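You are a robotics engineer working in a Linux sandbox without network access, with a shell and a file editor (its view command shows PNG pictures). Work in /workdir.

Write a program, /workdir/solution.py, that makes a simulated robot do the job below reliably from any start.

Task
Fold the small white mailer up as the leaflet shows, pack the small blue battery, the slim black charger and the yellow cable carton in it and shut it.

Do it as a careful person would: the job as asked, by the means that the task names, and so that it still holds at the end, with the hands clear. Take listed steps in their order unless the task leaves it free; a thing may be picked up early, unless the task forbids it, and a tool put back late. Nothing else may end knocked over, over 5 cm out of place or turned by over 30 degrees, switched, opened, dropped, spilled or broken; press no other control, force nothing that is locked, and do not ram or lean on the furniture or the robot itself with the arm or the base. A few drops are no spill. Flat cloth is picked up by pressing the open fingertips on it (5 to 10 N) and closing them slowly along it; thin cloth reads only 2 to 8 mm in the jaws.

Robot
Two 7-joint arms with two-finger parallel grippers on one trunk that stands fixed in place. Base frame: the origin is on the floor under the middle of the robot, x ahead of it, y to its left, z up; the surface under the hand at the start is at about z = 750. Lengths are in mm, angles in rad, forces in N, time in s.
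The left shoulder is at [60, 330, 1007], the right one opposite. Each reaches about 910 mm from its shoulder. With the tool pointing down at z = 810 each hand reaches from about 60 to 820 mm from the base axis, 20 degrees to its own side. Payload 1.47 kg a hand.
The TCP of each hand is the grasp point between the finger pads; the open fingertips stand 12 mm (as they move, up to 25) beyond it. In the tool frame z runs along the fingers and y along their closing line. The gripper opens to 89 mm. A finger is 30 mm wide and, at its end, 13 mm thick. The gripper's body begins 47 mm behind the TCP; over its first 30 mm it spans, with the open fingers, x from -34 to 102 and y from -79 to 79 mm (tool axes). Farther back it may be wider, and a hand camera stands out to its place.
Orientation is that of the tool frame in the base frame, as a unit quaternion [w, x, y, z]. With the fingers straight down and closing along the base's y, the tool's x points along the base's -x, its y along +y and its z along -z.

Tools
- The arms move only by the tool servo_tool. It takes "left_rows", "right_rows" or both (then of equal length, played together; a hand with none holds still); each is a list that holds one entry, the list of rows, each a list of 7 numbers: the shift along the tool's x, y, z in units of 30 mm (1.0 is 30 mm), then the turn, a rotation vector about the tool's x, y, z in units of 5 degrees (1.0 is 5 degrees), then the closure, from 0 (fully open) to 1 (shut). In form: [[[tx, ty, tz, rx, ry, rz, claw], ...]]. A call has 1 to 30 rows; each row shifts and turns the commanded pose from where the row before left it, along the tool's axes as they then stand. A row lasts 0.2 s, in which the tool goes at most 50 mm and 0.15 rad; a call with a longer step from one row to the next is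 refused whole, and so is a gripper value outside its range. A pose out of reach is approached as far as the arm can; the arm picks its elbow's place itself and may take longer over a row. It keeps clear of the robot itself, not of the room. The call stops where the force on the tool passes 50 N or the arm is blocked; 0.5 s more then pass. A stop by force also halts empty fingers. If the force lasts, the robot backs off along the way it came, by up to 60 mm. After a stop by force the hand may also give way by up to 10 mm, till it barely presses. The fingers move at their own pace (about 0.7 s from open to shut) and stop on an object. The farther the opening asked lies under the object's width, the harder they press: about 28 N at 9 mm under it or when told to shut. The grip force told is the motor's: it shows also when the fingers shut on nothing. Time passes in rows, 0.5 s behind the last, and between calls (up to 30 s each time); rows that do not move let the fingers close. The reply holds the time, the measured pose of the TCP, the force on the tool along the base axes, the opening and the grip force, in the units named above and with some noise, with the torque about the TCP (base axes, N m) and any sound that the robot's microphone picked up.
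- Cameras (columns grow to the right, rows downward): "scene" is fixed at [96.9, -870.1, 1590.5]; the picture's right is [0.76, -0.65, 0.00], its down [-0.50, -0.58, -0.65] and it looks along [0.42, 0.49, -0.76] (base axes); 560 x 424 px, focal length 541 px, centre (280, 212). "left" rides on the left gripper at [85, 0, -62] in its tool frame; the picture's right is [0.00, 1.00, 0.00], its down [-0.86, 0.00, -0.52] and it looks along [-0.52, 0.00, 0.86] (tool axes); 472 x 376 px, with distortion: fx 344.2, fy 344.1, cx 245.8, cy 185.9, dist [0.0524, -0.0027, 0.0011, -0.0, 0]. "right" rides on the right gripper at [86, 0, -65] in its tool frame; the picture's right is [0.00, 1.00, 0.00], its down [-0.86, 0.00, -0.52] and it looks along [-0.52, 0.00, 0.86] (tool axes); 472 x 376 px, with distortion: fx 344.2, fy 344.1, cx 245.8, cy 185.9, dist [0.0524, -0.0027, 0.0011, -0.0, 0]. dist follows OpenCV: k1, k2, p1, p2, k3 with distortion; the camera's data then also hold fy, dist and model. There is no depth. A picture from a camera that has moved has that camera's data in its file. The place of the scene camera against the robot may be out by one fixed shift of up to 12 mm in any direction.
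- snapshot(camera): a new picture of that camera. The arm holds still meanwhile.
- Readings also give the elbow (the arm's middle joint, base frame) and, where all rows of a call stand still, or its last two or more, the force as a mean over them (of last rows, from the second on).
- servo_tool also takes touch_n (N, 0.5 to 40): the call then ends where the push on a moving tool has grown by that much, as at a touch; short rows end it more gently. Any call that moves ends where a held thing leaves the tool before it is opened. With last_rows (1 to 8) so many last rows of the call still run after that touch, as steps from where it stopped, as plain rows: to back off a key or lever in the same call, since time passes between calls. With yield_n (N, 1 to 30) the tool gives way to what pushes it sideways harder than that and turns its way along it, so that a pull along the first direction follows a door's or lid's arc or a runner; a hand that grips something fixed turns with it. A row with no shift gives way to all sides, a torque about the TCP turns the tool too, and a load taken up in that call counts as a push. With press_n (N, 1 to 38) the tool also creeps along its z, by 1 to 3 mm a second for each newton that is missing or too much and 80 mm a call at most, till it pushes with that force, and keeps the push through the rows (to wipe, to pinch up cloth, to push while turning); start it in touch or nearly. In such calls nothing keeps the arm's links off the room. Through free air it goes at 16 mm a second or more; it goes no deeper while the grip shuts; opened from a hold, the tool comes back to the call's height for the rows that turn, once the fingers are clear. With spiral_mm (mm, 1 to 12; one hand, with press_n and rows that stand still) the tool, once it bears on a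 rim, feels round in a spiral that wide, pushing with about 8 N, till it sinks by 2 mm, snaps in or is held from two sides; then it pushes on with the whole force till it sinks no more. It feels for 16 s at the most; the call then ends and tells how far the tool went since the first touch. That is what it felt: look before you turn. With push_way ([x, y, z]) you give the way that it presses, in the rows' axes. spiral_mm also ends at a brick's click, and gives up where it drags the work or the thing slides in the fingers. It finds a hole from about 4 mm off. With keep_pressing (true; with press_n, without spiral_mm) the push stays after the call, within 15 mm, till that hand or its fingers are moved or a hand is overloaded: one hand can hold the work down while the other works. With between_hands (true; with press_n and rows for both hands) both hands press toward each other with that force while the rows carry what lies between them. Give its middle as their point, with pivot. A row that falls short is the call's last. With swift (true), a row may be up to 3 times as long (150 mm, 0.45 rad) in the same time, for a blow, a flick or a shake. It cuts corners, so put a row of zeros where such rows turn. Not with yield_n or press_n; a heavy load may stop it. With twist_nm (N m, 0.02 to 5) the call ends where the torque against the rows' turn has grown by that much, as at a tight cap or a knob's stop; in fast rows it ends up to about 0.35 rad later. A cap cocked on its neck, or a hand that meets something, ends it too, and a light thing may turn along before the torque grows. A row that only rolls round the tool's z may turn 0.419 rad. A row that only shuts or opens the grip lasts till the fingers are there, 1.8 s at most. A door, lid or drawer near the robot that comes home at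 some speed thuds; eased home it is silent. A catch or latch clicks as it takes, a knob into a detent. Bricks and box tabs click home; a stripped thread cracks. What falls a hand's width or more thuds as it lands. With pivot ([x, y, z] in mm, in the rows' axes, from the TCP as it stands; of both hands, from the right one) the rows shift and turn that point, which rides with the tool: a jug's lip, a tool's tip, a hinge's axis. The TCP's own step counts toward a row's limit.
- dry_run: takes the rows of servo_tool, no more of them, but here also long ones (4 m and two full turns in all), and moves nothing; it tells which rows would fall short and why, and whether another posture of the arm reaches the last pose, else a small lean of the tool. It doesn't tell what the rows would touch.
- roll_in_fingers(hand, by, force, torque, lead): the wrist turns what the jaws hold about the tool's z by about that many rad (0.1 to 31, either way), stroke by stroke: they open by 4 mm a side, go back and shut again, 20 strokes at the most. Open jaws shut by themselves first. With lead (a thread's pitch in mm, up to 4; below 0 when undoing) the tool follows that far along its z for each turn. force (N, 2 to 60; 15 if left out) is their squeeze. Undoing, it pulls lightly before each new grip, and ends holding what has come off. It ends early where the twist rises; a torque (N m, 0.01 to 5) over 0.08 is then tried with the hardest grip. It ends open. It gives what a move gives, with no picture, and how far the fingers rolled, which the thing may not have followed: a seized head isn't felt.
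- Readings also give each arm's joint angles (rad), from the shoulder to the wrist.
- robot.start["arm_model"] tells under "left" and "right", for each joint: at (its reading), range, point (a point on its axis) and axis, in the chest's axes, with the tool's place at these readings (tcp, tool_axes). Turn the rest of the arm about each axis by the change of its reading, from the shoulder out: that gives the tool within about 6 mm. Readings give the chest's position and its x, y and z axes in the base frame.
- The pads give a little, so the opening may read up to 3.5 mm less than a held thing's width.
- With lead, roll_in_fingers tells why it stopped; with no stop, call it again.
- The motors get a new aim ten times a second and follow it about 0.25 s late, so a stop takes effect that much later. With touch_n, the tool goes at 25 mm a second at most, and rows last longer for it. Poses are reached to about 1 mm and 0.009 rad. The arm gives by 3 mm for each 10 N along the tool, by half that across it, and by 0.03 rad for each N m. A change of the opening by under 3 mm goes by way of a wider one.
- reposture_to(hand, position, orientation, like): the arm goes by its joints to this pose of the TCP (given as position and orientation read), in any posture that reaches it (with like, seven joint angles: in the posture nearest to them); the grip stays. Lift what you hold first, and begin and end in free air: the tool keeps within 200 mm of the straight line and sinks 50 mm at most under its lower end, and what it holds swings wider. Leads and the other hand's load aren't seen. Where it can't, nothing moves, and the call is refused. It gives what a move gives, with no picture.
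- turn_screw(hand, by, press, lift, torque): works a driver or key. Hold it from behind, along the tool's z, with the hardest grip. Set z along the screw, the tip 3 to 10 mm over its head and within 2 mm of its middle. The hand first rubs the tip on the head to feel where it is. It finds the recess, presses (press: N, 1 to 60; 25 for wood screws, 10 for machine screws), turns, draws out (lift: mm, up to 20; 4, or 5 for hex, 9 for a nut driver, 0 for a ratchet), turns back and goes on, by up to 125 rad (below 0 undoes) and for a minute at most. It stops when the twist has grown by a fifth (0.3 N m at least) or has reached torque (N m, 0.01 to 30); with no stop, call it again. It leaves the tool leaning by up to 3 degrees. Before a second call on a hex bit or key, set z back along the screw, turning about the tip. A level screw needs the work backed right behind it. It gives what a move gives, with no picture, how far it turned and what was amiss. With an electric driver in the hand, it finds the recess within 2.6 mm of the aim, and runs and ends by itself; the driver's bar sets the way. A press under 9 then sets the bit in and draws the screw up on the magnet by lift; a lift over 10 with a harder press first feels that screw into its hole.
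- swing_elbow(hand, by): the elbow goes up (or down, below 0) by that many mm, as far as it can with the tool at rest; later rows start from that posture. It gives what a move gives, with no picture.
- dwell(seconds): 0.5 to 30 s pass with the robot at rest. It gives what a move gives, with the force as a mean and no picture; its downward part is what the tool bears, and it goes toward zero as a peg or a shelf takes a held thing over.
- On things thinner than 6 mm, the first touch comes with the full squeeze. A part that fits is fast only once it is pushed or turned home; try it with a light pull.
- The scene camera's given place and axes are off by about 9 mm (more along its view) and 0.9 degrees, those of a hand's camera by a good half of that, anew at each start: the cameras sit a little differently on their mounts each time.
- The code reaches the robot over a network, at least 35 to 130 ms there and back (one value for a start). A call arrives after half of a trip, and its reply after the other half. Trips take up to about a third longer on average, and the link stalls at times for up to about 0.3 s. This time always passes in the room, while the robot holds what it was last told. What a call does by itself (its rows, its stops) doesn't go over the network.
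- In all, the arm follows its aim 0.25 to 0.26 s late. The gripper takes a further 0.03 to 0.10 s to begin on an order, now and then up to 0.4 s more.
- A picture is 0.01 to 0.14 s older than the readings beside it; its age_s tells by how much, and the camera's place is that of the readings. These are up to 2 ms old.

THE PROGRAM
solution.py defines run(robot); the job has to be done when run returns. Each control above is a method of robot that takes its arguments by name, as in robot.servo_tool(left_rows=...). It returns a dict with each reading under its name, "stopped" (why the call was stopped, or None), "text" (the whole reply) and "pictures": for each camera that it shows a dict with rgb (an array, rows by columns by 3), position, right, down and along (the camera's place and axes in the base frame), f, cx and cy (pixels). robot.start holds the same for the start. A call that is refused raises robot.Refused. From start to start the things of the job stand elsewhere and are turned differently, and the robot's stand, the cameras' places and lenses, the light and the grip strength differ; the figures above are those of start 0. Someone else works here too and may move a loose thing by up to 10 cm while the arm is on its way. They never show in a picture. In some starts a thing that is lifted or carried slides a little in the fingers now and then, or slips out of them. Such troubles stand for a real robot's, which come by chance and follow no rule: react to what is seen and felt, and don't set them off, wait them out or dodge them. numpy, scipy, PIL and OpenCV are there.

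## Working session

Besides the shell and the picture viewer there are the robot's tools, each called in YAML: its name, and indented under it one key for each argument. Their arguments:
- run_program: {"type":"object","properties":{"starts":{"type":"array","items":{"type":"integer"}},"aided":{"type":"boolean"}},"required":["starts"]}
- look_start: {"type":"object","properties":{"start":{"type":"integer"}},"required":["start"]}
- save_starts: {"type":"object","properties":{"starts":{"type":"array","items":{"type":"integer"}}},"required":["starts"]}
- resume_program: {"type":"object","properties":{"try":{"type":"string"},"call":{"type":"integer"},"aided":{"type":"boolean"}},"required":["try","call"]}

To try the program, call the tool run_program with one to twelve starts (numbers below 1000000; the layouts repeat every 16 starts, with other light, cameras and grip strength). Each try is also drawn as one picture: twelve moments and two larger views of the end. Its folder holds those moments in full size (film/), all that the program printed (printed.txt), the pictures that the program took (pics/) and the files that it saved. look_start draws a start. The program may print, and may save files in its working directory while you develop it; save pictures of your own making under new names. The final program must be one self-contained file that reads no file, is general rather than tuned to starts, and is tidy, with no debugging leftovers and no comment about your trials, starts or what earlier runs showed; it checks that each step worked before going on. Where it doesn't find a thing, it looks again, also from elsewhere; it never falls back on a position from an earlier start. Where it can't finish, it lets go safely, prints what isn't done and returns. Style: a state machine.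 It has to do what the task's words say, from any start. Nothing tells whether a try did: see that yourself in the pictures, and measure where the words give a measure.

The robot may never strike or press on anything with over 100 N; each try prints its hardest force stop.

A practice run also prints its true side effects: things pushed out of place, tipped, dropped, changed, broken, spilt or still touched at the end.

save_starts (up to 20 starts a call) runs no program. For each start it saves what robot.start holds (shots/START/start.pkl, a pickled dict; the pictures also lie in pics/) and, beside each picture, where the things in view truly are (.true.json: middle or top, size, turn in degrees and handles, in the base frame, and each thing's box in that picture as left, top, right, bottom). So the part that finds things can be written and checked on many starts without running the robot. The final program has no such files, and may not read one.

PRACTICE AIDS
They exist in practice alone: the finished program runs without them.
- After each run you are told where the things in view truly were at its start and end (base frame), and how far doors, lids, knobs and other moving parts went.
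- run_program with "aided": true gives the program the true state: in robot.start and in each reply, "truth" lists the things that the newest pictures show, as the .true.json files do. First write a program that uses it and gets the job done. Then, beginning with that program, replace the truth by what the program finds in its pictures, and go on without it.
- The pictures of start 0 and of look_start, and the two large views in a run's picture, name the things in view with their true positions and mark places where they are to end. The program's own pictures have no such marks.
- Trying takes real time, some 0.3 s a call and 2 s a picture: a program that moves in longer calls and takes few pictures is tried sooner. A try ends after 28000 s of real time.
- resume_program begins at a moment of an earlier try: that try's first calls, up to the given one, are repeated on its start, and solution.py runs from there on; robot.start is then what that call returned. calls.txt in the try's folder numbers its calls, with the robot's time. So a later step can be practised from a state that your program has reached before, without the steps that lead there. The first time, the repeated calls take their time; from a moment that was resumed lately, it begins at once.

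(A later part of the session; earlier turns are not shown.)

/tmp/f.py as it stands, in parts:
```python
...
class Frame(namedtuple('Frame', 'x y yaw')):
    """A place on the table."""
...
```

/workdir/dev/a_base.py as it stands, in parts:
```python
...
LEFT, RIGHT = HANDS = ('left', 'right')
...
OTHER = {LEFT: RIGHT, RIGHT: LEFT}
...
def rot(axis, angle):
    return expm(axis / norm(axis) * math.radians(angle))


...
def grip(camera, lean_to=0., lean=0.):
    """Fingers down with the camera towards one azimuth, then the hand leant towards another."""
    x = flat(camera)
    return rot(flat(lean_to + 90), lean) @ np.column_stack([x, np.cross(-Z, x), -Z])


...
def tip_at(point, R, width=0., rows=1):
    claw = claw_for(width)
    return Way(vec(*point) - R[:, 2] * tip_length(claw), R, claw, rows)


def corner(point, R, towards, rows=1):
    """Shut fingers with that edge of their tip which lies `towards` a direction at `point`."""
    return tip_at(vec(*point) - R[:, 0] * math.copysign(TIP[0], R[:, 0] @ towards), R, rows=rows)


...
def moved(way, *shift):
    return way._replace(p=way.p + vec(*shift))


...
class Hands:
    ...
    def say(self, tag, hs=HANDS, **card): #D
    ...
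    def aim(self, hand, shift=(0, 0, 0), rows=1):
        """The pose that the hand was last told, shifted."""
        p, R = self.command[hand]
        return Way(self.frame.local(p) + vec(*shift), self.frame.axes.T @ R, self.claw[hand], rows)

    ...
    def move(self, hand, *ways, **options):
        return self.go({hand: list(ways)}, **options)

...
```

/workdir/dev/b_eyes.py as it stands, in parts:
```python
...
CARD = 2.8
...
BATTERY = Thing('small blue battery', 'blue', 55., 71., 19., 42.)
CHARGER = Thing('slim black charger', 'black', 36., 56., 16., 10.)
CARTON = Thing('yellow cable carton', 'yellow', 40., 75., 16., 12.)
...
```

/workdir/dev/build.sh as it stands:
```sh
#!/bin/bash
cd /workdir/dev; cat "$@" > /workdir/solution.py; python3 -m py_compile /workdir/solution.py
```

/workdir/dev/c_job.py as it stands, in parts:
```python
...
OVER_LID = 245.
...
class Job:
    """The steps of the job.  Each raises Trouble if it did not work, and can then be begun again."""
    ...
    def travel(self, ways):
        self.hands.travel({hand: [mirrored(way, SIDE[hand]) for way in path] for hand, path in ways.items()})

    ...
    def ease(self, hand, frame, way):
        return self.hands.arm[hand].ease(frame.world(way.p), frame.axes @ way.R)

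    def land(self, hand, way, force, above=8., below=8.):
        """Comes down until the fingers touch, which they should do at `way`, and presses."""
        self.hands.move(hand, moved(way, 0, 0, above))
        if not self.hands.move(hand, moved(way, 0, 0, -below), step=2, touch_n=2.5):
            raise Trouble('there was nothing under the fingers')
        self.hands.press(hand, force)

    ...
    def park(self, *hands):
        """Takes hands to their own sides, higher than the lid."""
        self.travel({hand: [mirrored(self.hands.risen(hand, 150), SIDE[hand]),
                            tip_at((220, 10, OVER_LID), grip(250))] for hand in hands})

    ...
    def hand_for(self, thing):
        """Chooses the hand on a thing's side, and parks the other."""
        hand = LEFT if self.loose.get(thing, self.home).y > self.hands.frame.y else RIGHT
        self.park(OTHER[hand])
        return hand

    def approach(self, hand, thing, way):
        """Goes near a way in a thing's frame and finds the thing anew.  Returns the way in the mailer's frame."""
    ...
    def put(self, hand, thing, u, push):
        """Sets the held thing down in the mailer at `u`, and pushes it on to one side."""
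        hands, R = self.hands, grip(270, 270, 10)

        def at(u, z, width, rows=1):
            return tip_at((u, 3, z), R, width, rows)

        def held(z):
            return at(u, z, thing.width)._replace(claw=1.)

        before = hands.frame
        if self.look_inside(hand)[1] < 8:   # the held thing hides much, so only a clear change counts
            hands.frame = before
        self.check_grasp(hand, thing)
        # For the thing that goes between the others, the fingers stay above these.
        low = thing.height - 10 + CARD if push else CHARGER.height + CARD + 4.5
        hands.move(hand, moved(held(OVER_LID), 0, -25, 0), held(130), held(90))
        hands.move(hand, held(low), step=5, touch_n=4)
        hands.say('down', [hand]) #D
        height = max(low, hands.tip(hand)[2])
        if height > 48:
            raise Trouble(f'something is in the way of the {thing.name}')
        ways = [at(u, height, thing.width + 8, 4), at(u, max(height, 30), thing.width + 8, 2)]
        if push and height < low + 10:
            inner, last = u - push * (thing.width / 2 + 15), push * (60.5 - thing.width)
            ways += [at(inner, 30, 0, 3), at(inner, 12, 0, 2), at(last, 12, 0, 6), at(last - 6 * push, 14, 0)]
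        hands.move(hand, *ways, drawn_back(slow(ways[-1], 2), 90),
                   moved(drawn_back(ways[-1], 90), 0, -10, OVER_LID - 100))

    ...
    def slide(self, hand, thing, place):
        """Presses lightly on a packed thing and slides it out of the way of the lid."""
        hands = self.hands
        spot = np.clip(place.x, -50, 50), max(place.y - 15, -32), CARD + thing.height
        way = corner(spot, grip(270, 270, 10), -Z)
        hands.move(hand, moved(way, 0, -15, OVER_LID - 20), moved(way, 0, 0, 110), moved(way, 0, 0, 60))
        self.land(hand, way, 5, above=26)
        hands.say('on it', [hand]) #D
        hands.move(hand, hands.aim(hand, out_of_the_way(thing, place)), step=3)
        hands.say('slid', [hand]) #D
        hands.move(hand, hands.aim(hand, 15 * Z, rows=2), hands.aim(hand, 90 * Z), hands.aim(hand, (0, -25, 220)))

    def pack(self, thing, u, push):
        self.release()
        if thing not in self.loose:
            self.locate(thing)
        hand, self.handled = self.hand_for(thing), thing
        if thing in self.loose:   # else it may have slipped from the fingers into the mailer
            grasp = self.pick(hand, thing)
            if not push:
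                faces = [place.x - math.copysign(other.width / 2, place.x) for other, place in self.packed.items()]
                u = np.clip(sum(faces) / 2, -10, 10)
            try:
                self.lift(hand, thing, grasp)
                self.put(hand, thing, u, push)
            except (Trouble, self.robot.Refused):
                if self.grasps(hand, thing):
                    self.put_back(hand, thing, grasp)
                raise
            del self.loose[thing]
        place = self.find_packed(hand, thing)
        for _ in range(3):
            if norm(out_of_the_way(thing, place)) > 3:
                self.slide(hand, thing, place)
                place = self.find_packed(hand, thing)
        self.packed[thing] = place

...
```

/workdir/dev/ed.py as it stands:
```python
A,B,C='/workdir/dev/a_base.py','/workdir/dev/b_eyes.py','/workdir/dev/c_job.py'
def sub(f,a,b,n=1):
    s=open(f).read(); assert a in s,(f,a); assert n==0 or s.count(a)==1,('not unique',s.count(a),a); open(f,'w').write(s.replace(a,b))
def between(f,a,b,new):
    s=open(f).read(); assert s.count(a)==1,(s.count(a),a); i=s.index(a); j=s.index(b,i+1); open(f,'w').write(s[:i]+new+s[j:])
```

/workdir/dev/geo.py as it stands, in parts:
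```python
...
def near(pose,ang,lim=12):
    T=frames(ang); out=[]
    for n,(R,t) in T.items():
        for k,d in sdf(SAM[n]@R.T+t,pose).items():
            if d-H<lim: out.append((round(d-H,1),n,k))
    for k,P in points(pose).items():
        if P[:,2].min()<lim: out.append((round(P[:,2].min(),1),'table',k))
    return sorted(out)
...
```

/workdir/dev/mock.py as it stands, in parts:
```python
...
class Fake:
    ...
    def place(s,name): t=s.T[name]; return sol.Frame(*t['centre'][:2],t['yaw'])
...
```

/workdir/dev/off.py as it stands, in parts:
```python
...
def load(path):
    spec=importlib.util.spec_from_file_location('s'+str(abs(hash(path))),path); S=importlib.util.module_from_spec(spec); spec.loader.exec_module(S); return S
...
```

run_program:
  starts: [252,259,264]

```text
start 252: the program ran to its end; ended at 995 s after 493 calls; force stops 0; side effects: none; picture: runs/111_start252/film.png
truly, at the start (base frame, mm): small white mailer middle [432.0, 64.0, 751.0], turned -77.0 degrees; small blue battery middle [669.0, 242.0, 759.0], turned 46.0 degrees; small white mailer inside top [436.0, 65.0, 753.0], turned -77.0 degrees; slim black charger middle [610.0, -81.0, 758.0], turned 92.0 degrees; yellow cable carton middle [590.0, -194.0, 758.0], turned -111.0 degrees; small white mailer left outer wall middle [405.0, 181.0, 751.0], turned to -0.0 degrees (shut 90.0, open 0.0); small white mailer left wall top middle [398.0, 215.0, 751.0], turned to -0.0 degrees (shut 90.0, open 0.0); small white mailer left back ear middle [488.0, 187.0, 751.0], turned to 0.0 degrees (shut 90.0, open 0.0); small white mailer left inner wall middle [390.0, 248.0, 751.0], turned to -0.0 degrees (shut 90.0, open 0.0); small white mailer left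 front ear middle [329.0, 151.0, 751.0], turned to -0.0 degrees (shut 90.0, open 0.0); small white mailer back wall middle [513.0, 82.0, 751.0], turned to -0.0 degrees (shut 90.0, open 0.0); small white mailer left lid wing middle [570.0, 198.0, 751.0], turned to 0.0 degrees (shut 90.0, open 0.0); small white mailer front wall middle [351.0, 45.0, 751.0], turned to 0.0 degrees (shut 90.0, open 0.0); small white mailer lid middle [592.0, 100.0, 751.0], turned to -0.0 degrees (shut 90.0, open 0.0); small white mailer right front ear middle [376.0, -59.0, 751.0], turned to -0.0 degrees (shut 90.0, open 0.0); small white mailer right inner wall middle [474.0, -120.0, 751.0], turned to -0.0 degrees (shut 90.0, open 0.0)
truly, at the end (base frame, mm): small white mailer middle [397.0, 38.0, 751.0], turned -91.0 degrees; small blue battery middle [398.0, 44.0, 762.0], turned 89.0 degrees; small white mailer inside top [401.0, 38.0, 753.0], turned -91.0 degrees; slim black charger middle [378.0, 99.0, 761.0], turned -91.0 degrees; yellow cable carton middle [393.0, -19.0, 761.0], turned 92.0 degrees; small white mailer left wall top middle [398.0, 123.0, 815.0], turned to 88.9 degrees (shut 90.0, open 0.0); small white mailer right wall top middle [396.0, -47.0, 814.0], turned to 94.4 degrees (shut 90.0, open 0.0); small white mailer left lid wing middle [394.0, 115.0, 805.0], turned to 90.2 degrees (shut 90.0, open 0.0); small white mailer right lid wing middle [393.0, -39.0, 805.0], turned to 89.9 degrees (shut 90.0, open 0.0); small white mailer left front ear middle [366.0, 123.0, 783.0], turned to 89.4 degrees (shut 90.0, open 0.0); small white mailer left outer wall middle [398.0, 126.0, 783.0], turned to 89.6 degrees (shut 90.0, open 0.0); small white mailer left inner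 wall middle [398.0, 119.0, 784.0], turned to 90.5 degrees (shut 90.0, open 0.0); small white mailer lid middle [399.0, 38.0, 827.0], turned to 74.2 degrees (shut 90.0, open 0.0); small white mailer right outer wall middle [396.0, -51.0, 783.0], turned to 89.6 degrees (shut 90.0, open 0.0); small white mailer right front ear middle [365.0, -47.0, 783.0], turned to 89.5 degrees (shut 90.0, open 0.0); small white mailer right inner wall middle [396.0, -44.0, 783.0], turned to 85.0 degrees (shut 90.0, open 0.0)
truly, parts that move: small white mailer left outer wall turns from 90 (shut) to 0 (open) degrees: -0 at the start, -0 to 90.7 on the way, 89.6 at the end; small white mailer left wall top turns from 90 (shut) to 0 (open) degrees: -0 at the start, -0 to 95.9 on the way, 88.9 at the end; small white mailer left back ear turns from 90 (shut) to 0 (open) degrees: 0 at the start, -40 to 172 on the way, 89.4 at the end; small white mailer left inner wall turns from 90 (shut) to 0 (open) degrees: -0 at the start, -0 to 109.3 on the way, 90.5 at the end; small white mailer left front ear turns from 90 (shut) to 0 (open) degrees: -0 at the start, -33.1 to 172 on the way, 89.4 at the end; small white mailer back wall turns from 90 (shut) to 0 (open) degrees: -0 at the start, -0 to 152.3 on the way, 91.1 at the end; small white mailer left lid wing turns from 90 (shut) to 0 (open) degrees: 0 at the start, 0 to 172 on the way, 90.2 at the end; small white mailer front wall turns from 90 (shut) to 0 (open) degrees: 0 at the start, 0 to 148.9 on the way, 85 at the end
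Trouble in "shut the lid": the lid does not go down
Trouble in "shut the lid": the flap is not in the fingers
Trouble in "shut the lid": the flap is not in the fingers
Trouble in "shut the lid": the flap is not in the fingers
Trouble in "shut the lid": the flap is not in the fingers
Trouble in "shut the lid": the flap is not in the fingers
Trouble in "shut the lid": the flap is not in the fingers
Trouble in "shut the lid": the flap is not in the fingers
Not done: shut the lid

start 259: the program ran to its end; ended at 961 s after 485 calls; force stops 0; side effects: none; picture: runs/111_start259/film.png
truly, at the start (base frame, mm): small white mailer middle [473.0, -58.0, 751.0], turned -69.0 degrees; small blue battery middle [569.0, 198.0, 759.0], turned -42.0 degrees; small white mailer inside top [477.0, -56.0, 753.0], turned -69.0 degrees; slim black charger middle [677.0, -167.0, 758.0], turned -6.0 degrees; yellow cable carton middle [684.0, -325.0, 758.0], turned -42.0 degrees; small white mailer right inner wall middle [542.0, -233.0, 751.0], turned to -0.0 degrees (shut 90.0, open 0.0); small white mailer right wall top middle [530.0, -202.0, 751.0], turned to -0.0 degrees (shut 90.0, open 0.0); small white mailer left inner wall middle [404.0, 118.0, 751.0], turned to -0.0 degrees (shut 90.0, open 0.0); small white mailer left wall top middle [417.0, 87.0, 751.0], turned to -0.0 degrees (shut 90.0, open 0.0); small white mailer right outer wall middle [517.0, -169.0, 751.0], turned to -0.0 degrees (shut 90.0, open 0.0); small white mailer left outer wall middle [429.0, 54.0, 751.0], turned to -0.0 degrees (shut 90.0, open 0.0); small white mailer left back ear middle [510.0, 72.0, 751.0], turned to 0.0 degrees (shut 90.0, open 0.0); mailer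 leaflet middle [601.0, -613.0, 883.0], turned -95.0 degrees; small white mailer right front ear middle [436.0, -188.0, 751.0], turned to -0.0 degrees (shut 90.0, open 0.0); small white mailer right back ear middle [588.0, -128.0, 751.0], turned to 0.0 degrees (shut 90.0, open 0.0); small white mailer left front ear middle [358.0, 13.0, 751.0], turned to -0.0 degrees (shut 90.0, open 0.0)
truly, at the end (base frame, mm): small white mailer middle [378.0, -50.0, 751.0], turned -91.0 degrees; small blue battery middle [380.0, -46.0, 762.0], turned 93.0 degrees; small white mailer inside top [382.0, -50.0, 753.0], turned -91.0 degrees; slim black charger middle [362.0, 11.0, 761.0], turned 89.0 degrees; yellow cable carton middle [369.0, -109.0, 761.0], turned 90.0 degrees; small white mailer left wall top middle [379.0, 35.0, 815.0], turned to 90.3 degrees (shut 90.0, open 0.0); small white mailer right wall top middle [377.0, -136.0, 814.0], turned to 94.4 degrees (shut 90.0, open 0.0); small white mailer left lid wing middle [375.0, 27.0, 805.0], turned to 89.9 degrees (shut 90.0, open 0.0); small white mailer right lid wing middle [373.0, -127.0, 805.0], turned to 90.2 degrees (shut 90.0, open 0.0); small white mailer left front ear middle [347.0, 35.0, 783.0], turned to 89.4 degrees (shut 90.0, open 0.0); small white mailer left outer wall middle [379.0, 38.0, 783.0], turned to 89.6 degrees (shut 90.0, open 0.0); small white mailer left inner wall middle [379.0, 31.0, 784.0], turned to 89.1 degrees (shut 90.0, open 0.0); small white mailer lid middle [380.0, -50.0, 827.0], turned to 74.2 degrees (shut 90.0, open 0.0); small white mailer right outer wall middle [377.0, -139.0, 783.0], turned to 89.6 degrees (shut 90.0, open 0.0); small white mailer right inner wall middle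 [377.0, -132.0, 783.0], turned to 85.0 degrees (shut 90.0, open 0.0); small white mailer tuck flap middle [329.0, -50.0, 812.0], turned to 99.4 degrees (shut 90.0, open 0.0)
truly, parts that move: small white mailer right inner wall turns from 90 (shut) to 0 (open) degrees: -0 at the start, -0 to 100.6 on the way, 85 at the end; small white mailer right wall top turns from 90 (shut) to 0 (open) degrees: -0 at the start, -1.2 to 95.9 on the way, 94.4 at the end; small white mailer left inner wall turns from 90 (shut) to 0 (open) degrees: -0 at the start, -0 to 109 on the way, 89.1 at the end; small white mailer left wall top turns from 90 (shut) to 0 (open) degrees: -0 at the start, -0 to 96.5 on the way, 90.3 at the end; small white mailer right outer wall turns from 90 (shut) to 0 (open) degrees: -0 at the start, -0 to 90.7 on the way, 89.6 at the end; small white mailer left outer wall turns from 90 (shut) to 0 (open) degrees: -0 at the start, -0 to 90.7 on the way, 89.6 at the end; small white mailer left back ear turns from 90 (shut) to 0 (open) degrees: 0 at the start, -41.6 to 172 on the way, 89.4 at the end; small white mailer right front ear turns from 90 (shut) to 0 (open) degrees: -0 at the start, -2.1 to 172 on the way, 89.8 at the end
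Trouble in "shut the lid": the lid does not go down
Trouble in "shut the lid": the flap is not in the fingers
Trouble in "shut the lid": the flap is not in the fingers
Trouble in "shut the lid": the flap is not in the fingers
Trouble in "shut the lid": the flap is not in the fingers
Trouble in "shut the lid": the flap is not in the fingers
Trouble in "shut the lid": the flap is not in the fingers
Trouble in "shut the lid": the flap is not in the fingers
Not done: shut the lid

start 264: the program ran to its end; ended at 977 s after 477 calls; force stops 0; side effects: none; picture: runs/111_start264/film.png
truly, at the start (base frame, mm): small white mailer middle [484.0, 35.0, 751.0], turned -89.0 degrees; small blue battery middle [651.0, 280.0, 759.0], turned -34.0 degrees; small white mailer inside top [488.0, 35.0, 753.0], turned -89.0 degrees; slim black charger middle [575.0, -246.0, 758.0], turned 107.0 degrees; yellow cable carton middle [587.0, -321.0, 758.0], turned -111.0 degrees; small white mailer right inner wall middle [486.0, -154.0, 751.0], turned to 0.0 degrees (shut 90.0, open 0.0); small white mailer right wall top middle [485.0, -120.0, 751.0], turned to -0.0 degrees (shut 90.0, open 0.0); small white mailer right front ear middle [403.0, -74.0, 751.0], turned to -0.0 degrees (shut 90.0, open 0.0); small white mailer right outer wall middle [485.0, -85.0, 751.0], turned to -0.0 degrees (shut 90.0, open 0.0); small white mailer left front ear middle [401.0, 141.0, 751.0], turned to -0.0 degrees (shut 90.0, open 0.0); small white mailer front wall middle [401.0, 34.0, 751.0], turned to 0.0 degrees (shut 90.0, open 0.0); small white mailer left outer wall middle [482.0, 155.0, 751.0], turned to -0.0 degrees (shut 90.0, open 0.0); small white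 mailer right back ear middle [566.0, -72.0, 751.0], turned to 0.0 degrees (shut 90.0, open 0.0); small white mailer left wall top middle [482.0, 190.0, 751.0], turned to -0.0 degrees (shut 90.0, open 0.0); small white mailer left inner wall middle [481.0, 224.0, 751.0], turned to 0.0 degrees (shut 90.0, open 0.0); small white mailer left back ear middle [564.0, 143.0, 751.0], turned to 0.0 degrees (shut 90.0, open 0.0)
truly, at the end (base frame, mm): small white mailer middle [397.0, 22.0, 751.0], turned -87.0 degrees; small blue battery middle [400.0, 26.0, 762.0], turned -84.0 degrees; small white mailer inside top [401.0, 22.0, 753.0], turned -87.0 degrees; slim black charger middle [379.0, 82.0, 761.0], turned -87.0 degrees; yellow cable carton middle [390.0, -37.0, 761.0], turned -87.0 degrees; small white mailer left wall top middle [393.0, 107.0, 815.0], turned to 89.9 degrees (shut 90.0, open 0.0); small white mailer right wall top middle [401.0, -63.0, 814.0], turned to 94.2 degrees (shut 90.0, open 0.0); small white mailer left lid wing middle [390.0, 99.0, 805.0], turned to 90.4 degrees (shut 90.0, open 0.0); small white mailer right lid wing middle [397.0, -55.0, 805.0], turned to 90.3 degrees (shut 90.0, open 0.0); small white mailer left front ear middle [362.0, 106.0, 783.0], turned to 89.4 degrees (shut 90.0, open 0.0); small white mailer left outer wall middle [393.0, 110.0, 783.0], turned to 89.6 degrees (shut 90.0, open 0.0); small white mailer left inner wall middle [393.0, 103.0, 784.0], turned to 89.5 degrees (shut 90.0, open 0.0); small white mailer lid middle [399.0, 22.0, 827.0], turned to 74.1 degrees (shut 90.0, open 0.0); small white mailer right outer wall middle [401.0, -66.0, 783.0], turned to 89.6 degrees (shut 90.0, open 0.0); small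 white mailer tuck flap middle [348.0, 20.0, 812.0], turned to 99.5 degrees (shut 90.0, open 0.0); small white mailer right front ear middle [369.0, -64.0, 783.0], turned to 89.4 degrees (shut 90.0, open 0.0)
truly, parts that move: small white mailer right inner wall turns from 90 (shut) to 0 (open) degrees: 0 at the start, -0.1 to 105.2 on the way, 85.1 at the end; small white mailer right wall top turns from 90 (shut) to 0 (open) degrees: -0 at the start, -1 to 96.7 on the way, 94.2 at the end; small white mailer right front ear turns from 90 (shut) to 0 (open) degrees: -0 at the start, -32.8 to 172 on the way, 89.4 at the end; small white mailer right outer wall turns from 90 (shut) to 0 (open) degrees: -0 at the start, -0.1 to 90.6 on the way, 89.6 at the end; small white mailer left front ear turns from 90 (shut) to 0 (open) degrees: -0 at the start, -32.8 to 172 on the way, 89.4 at the end; small white mailer front wall turns from 90 (shut) to 0 (open) degrees: 0 at the start, 0 to 148.8 on the way, 85 at the end; small white mailer left outer wall turns from 90 (shut) to 0 (open) degrees: -0 at the start, -0 to 90.6 on the way, 89.6 at the end; small white mailer right back ear turns from 90 (shut) to 0 (open) degrees: 0 at the start, -46.4 to 172 on the way, 89.5 at the end
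Trouble in "shut the lid": the lid does not go down
Trouble in "shut the lid": the flap is not in the fingers
Trouble in "shut the lid": the flap is not in the fingers
Trouble in "shut the lid": the flap is not in the fingers
Trouble in "shut the lid": the flap is not in the fingers
Trouble in "shut the lid": the flap is not in the fingers
Trouble in "shut the lid": the flap is not in the fingers
Trouble in "shut the lid": the flap is not in the fingers
Not done: shut the lid
```

```bash
cd /workdir && cp dev/final_v8.py solution.py; for s in 252 259; do grep -E "== pack|packed|on it|slid" runs/111_start$s/log.txt | cut -c1-150; done; ls runs/111_start259/pics/*.png | tail -36 | xargs -n1 basename | tr '\n' ' '
```

```text
== pack the charger cpu 21
packed [-62. -23.   1.] 0.77 [396.   48.2 270.2]
[239] on it t=482 r(-49 -18 30)F(-0 1 3) 
[240] slid t=485 r(-37 0 28)F(0 1 -1) 
packed [-62. -22.   2.] 0.76 [396.8  48.2 270. ]
[248] on it t=497 r(-48 -18 30)F(0 -1 4) 
[249] slid t=499 r(-37 -2 27)F(0 1 0) 
packed [-62. -23.   2.] 0.76 [398.2  48.4 269.5]
[257] on it t=512 r(-51 -18 30)F(1 -1 3) 
[258] slid t=514 r(-39 -0 28)F(-1 -1 0) 
packed [-63. -20.  -3.] 0.73 [401.1  48.7 268.7]
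== pack the cable carton cpu 38
packed [55. -4.  3.] 0.94 [402.2  47.9 268.7]
[289] on it t=584 r(51 -3 29)F(0 -1 5) 
[290] slid t=585 r(45 5 28)F(-1 -0 0) 
packed [56. -4.  2.] 0.95 [403.3  48.3 269.6]
[298] on it t=598 r(49 -4 30)F(-0 1 4) 
[299] slid t=599 r(41 -5 28)F(0 1 -0) 
packed [56. -5.  3.] 0.94 [403.8  48.  269.6]
[307] on it t=612 r(51 -4 29)F(0 2 5) 
[308] slid t=614 r(43 4 29)F(2 -1 7) 
packed [56. -4.  2.] 0.95 [409.7  54.2 270.5]
== pack the battery cpu 51
packed [ -6. -11.  -1.] 0.96 [410.6  53.4 270.8]
[332] on it t=667 l(-6 -13 24)F(-1 -1 6) 
[333] slid t=669 l(-5 -2 25)F(1 -3 6) 
packed [-5.  0. -1.] 0.97 [410.4  53.2 270.7]
== pack the charger cpu 21
packed [-62. -16.  -0.] 0.77 [376.1 -42.  -89.9]
[237] on it t=465 r(-50 -15 30)F(0 0 4) 
[238] slid t=466 r(-39 -6 28)F(0 -1 1) 
packed [-62. -18.   0.] 0.7 [376.7 -41.8 -90. ]
[246] on it t=480 r(-50 -17 29)F(2 -1 5) 
[247] slid t=482 r(-39 -5 27)F(1 -0 -1) 
packed [-61. -19.  -2.] 0.7 [378.6 -42.  -90.5]
[255] on it t=494 r(-50 -18 30)F(-0 0 4) 
[256] slid t=496 r(-38 -4 28)F(1 0 1) 
packed [-61. -18.  -2.] 0.69 [380.5 -42.  -90.8]
== pack the cable carton cpu 38
packed [ 58. -12.  -1.] 0.9 [380.4 -42.8 -90.8]
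[289] on it t=568 r(49 -15 30)F(-0 -0 4) 
[290] slid t=570 r(43 1 28)F(-0 -0 0) 
packed [ 58. -12.   0.] 0.9 [382.  -43.4 -90.2]
[298] on it t=583 r(49 -13 30)F(-1 2 2) 
[299] slid t=585 r(42 3 29)F(0 0 -1) 
packed [ 58. -11.  -0.] 0.9 [382.5 -43.7 -89.8]
[307] on it t=597 r(52 -11 30)F(0 1 4) 
[308] slid t=599 r(44 3 28)F(-0 0 1) 
packed [ 58. -12.  -1.] 0.92 [383.2 -45.  -89.1]
== pack the battery cpu 51
packed [ -4. -11.   2.] 0.96 [382.9 -46.8 -89. ]
[332] on it t=648 l(-4 -11 24)F(-1 -0 4) 
[333] slid t=649 l(-3 1 24)F(-1 -3 5) 
packed [-3.  1.  2.] 0.95 [382.7 -46.  -88.9]
078_left.png 085_left.png 112_left.png 121_right.png 147_right.png 155_left.png 170_left.png 211_left.png 218_right.png 247_left.png 248_right.png 252_right.png 261_right.png 268_right.png 273_right.png 283_right.png 292_right.png 302_right.png 308_right.png 317_right.png 324_right.png 329_right.png 338_right.png 348_right.png 357_right.png 363_left.png 369_left.png 374_left.png 384_left.png 389_right.png 396_left.png 402_left.png 409_left.png 416_right.png 421_right.png 426_right.png 
```

```bash
cd /workdir && PYTHONPATH=dev python3 - <<'E'
from ed import *
sub(C, '''        """Presses lightly on a packed thing and slides it out of the way of the lid."""
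        hands = self.hands
        spot = np.clip(place.x, -50, 50), max(place.y - 15, -32), CARD + thing.height
        way = corner(spot, grip(270, 270, 10), -Z)
        hands.move(hand, moved(way, 0, -15, OVER_LID - 20), moved(way, 0, 0, 110), moved(way, 0, 0, 60))
        self.land(hand, way, 5, above=26)
''', '''        """Presses lightly on a packed thing and slides it.  The hand leans away from a side wall that is near."""
        hands, u = self.hands, np.clip(1.1 * place.x, -58, 58)
        R = rot(Y, -np.interp(u, (-55, -20, 20, 55), (-25, 0, 0, 25))) @ grip(270, 270, 10)
        way = corner((u, max(place.y - 15, -30), CARD + thing.height), R, -Z)
        hands.move(hand, moved(way, 0, -15, OVER_LID - 20), moved(way, 0, 0, 110), moved(way, 0, 0, 60))
        self.land(hand, way, 5, above=26)
''')
sub(C, '''        hands.move(hand, hands.aim(hand, 15 * Z, rows=2), hands.aim(hand, 90 * Z), hands.aim(hand, (0, -25, 220)))
''', '''        hands.move(hand, hands.aim(hand, 15 * Z, rows=2), hands.aim(hand, 90 * Z), hands.aim(hand, (0, -25, 220)))
        hands.say('up', [hand]) #D
''')
E
dev/build.sh a_base.py b_eyes.py c_job.py; cp solution.py /tmp/devsol.py; cp dev/final_v8.py solution.py; grep -n "knuckle" dev/mock.py dev/*.py | head -5 | cut -c1-260; grep -n "    def ease" -A16 dev/a_base.py; sed -n 1,25p dev/off.py
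```

```text
dev/geo.py:59:        add('knuckle',V(-8,s*52,-92),V(8,s*80,-45))
223:    def ease(self, p, R):
224-        """How far, roughly in mm, a pose keeps from the arm's limits; and the arm's elbow, wrist and tool there."""
225-        q = self.posture(p, R)
226-        at, _, points, _ = self.forward(q)
227-        wrist = p - WRIST * R[:, 2]
228-        return min(640 - norm(points[5] - points[0]) - 5 * norm(at - p),
229-                   300 * (2.93 - q[3]), 200 * (q[5] - 0.15), 150 * (2.95 - abs(q[6])),
230-                   *(norm((wrist - shoulder)[:2]) - 190 for shoulder in SHOULDER.values())), \
231-            np.array([points[3], points[5], wrist, p])
232-
233-    def elbow(self, q):
234-        return self.forward(q)[2][3]
235-
236-    def stations(self, start, goal, tolerance):
237-        """Postures up to `goal`, so close together that the tool keeps to its straight line between them."""
238-        (p0, R0), (p1, R1) = self.forward(start)[:2], self.forward(goal)[:2]
239-        middle = (start + goal) / 2
import sys,pickle,glob,json,importlib.util,numpy as np,os
from PIL import Image
np.set_printoptions(suppress=True,linewidth=160)
def load(path):
    spec=importlib.util.spec_from_file_location('s'+str(abs(hash(path))),path); S=importlib.util.module_from_spec(spec); spec.loader.exec_module(S); return S
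def pic(d,n):
    p=json.load(open(f'{d}/pics/{n}.json')); p['rgb']=np.asarray(Image.open(f'{d}/pics/{n}.png').convert('RGB')); return p
_w={}
def whites(S,d):
    if d not in _w:
        _w[d]={}
        for h in ('left','right'):
            fs=sorted(glob.glob(f'{d}/pics/*_{h}.png'))[:5]
            ps=[{'rgb':np.asarray(Image.open(f).convert('RGB'))} for f in fs]
            if not ps: ps=[p for f in sorted(glob.glob(f'{d}/survey_*.pkl'))[:1] for hh,p,_ in pickle.load(open(f,'rb'))['pictures'] if hh==h]
            _w[d][h]=np.median([S.white_of(p) for p in ps],0) if ps else S.CARD_TINT
    return _w[d]
def mkview(S,d,h,p,m):
    return S.View(h,p,m,whites(S,d)[h]) if hasattr(S,'white_of') else S.View(h,p,m)
```

```bash
cd /workdir && sed -n 48,64p dev/geo.py | cut -c1-170; cat > /tmp/t.py <<'E'
import sys; sys.path.insert(0,'dev')
from off import *
S=load('/tmp/devsol.py')
st=pickle.load(open(sorted(glob.glob('shots/*/start.pkl'))[0],'rb'))
class R: start=st
job=S.Job(R())
for home in ((372,-45),(380,90),(450,25),(450,90)):
  f=S.Frame(*home,-90)
  out=[]
  for hand in S.HANDS:
    for u in (-58,58):
      Rm=S.rot(S.Y,-np.interp(u,(-55,-20,20,55),(-25,0,0,25)))@S.grip(270,270,10)
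      way=S.corner((u,-30,19),Rm,-S.Z)
      out.append((hand[0],u,[round(job.ease(hand,f,w)[0]) for w in (way,S.moved(way,0,0,110),S.moved(way,0,-15,225))]))
  print(home,out)
print(np.round(way.p), np.round(way.R[:,2],2), np.round(way.p+way.R[:,2]*24.4))
E
python3 /tmp/t.py
```

```text
    o=np.array(out); return np.c_[o,np.full(len(o),H)]
SAM={n:_samples(v[3]) for n,v in PAN.items()}
def boxes(claw):
    w=44.45*(1-claw); t=tipz(claw); B=[]
    def add(n,lo,hi,R=np.eye(3),o=np.zeros(3)):
        lo,hi=np.minimum(lo,hi),np.maximum(lo,hi); B.append((n,o+R@(lo+hi)/2,R,(hi-lo)/2))
    for s in(1,-1):
        add('pad%+d'%s,V(-15,s*w,t-42),V(15,s*(w+8.3),t))
        add('back%+d'%s,V(-8,s*w,t-44),V(8,s*(w+13),t-8))
        add('link',V(-9,s*(w+2),t-72),V(9,s*(w+19),t-40))
        add('heel',V(-7,-8,-30),V(7,8,6),rot(X,s*38),V(0,s*(w+11),t-44))
        add('knuckle',V(-8,s*52,-92),V(8,s*80,-45))
    add('body',V(-34,-52,-150),V(34,52,-47))
    add('xbox',V(-56,-20,-135),V(-34,20,-80))
    C=np.column_stack([[0.856,0,0.517],[0,1,0],[-0.517,0,0.856]])
    add('cam',V(-16,-16,-30),V(16,16,2),C,V(85,0,-63))
    add('arm',V(-6,-8,-45),V(6,8,45),rot(Y,48),V(65,0,-112))
(372, -45) [('l', -58, [149, 147, 135]), ('l', 58, [-32, 26, 92]), ('r', -58, [-11, 33, 51]), ('r', 58, [146, 137, 123])]
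(380, 90) [('l', -58, [131, 127, 111]), ('l', 58, [-2, 15, 28]), ('r', -58, [-19, 29, 92]), ('r', 58, [127, 127, 112])]
(450, 25) [('l', -58, [143, 122, 108]), ('l', 58, [5, 17, 54]), ('r', -58, [-37, 38, 70]), ('r', 58, [145, 128, 114])]
(450, 90) [('l', -58, [136, 113, 95]), ('l', 58, [14, -9, 30]), ('r', -58, [1, 44, 89]), ('r', 58, [132, 116, 83])]
[ 47. -19.  43.] [ 0.42  0.17 -0.89] [ 57. -15.  21.]
```

```bash
cd /workdir && PYTHONPATH=dev python3 - <<'E'
from ed import *
sub(C, '''        hands.move(hand, moved(way, 0, -15, OVER_LID - 20), moved(way, 0, 0, 110), moved(way, 0, 0, 60))
        self.land(hand, way, 5, above=26)
''', '''        self.park(OTHER[hand])
        hands.travel({hand: [moved(way, 0, -15, OVER_LID - 15), moved(way, 0, -5, 110), moved(way, 0, 0, 70)]})
        self.land(hand, way, 5, above=28)
''')
sub(C, '''                self.slide(hand, thing, place)
''', '''                hand = RIGHT if place.x > 0 else LEFT
                self.slide(hand, thing, place)
''')
E
dev/build.sh a_base.py b_eyes.py c_job.py && python3 - <<'E'
s=open('solution.py').read()
a="tip_at((u, 3, z), R, width, rows)"; assert a in s
s=s.replace(a,"tip_at((u, VV[thing], z), R, width, rows)")
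a="push * (60.5 - thing.width)"; assert a in s
s=s.replace(a,"push * (UU[thing] - thing.width)")
s+='''
import random
VV = {CHARGER: random.choice([-22, -22, 3]), CARTON: random.choice([-12, -12, 3]), BATTERY: random.choice([-13, -9])}
UU = {CHARGER: random.choice([60.5, 69, 69]), CARTON: random.choice([60.5, 69, 69]), BATTERY: 0}
print([VV[t] for t in VV], [UU[t] for t in UU])
'''
open('solution.py','w').write(s)
E
python3 -c "import ast;ast.parse(open('/workdir/solution.py').read())"
```

```text
(no output)
```

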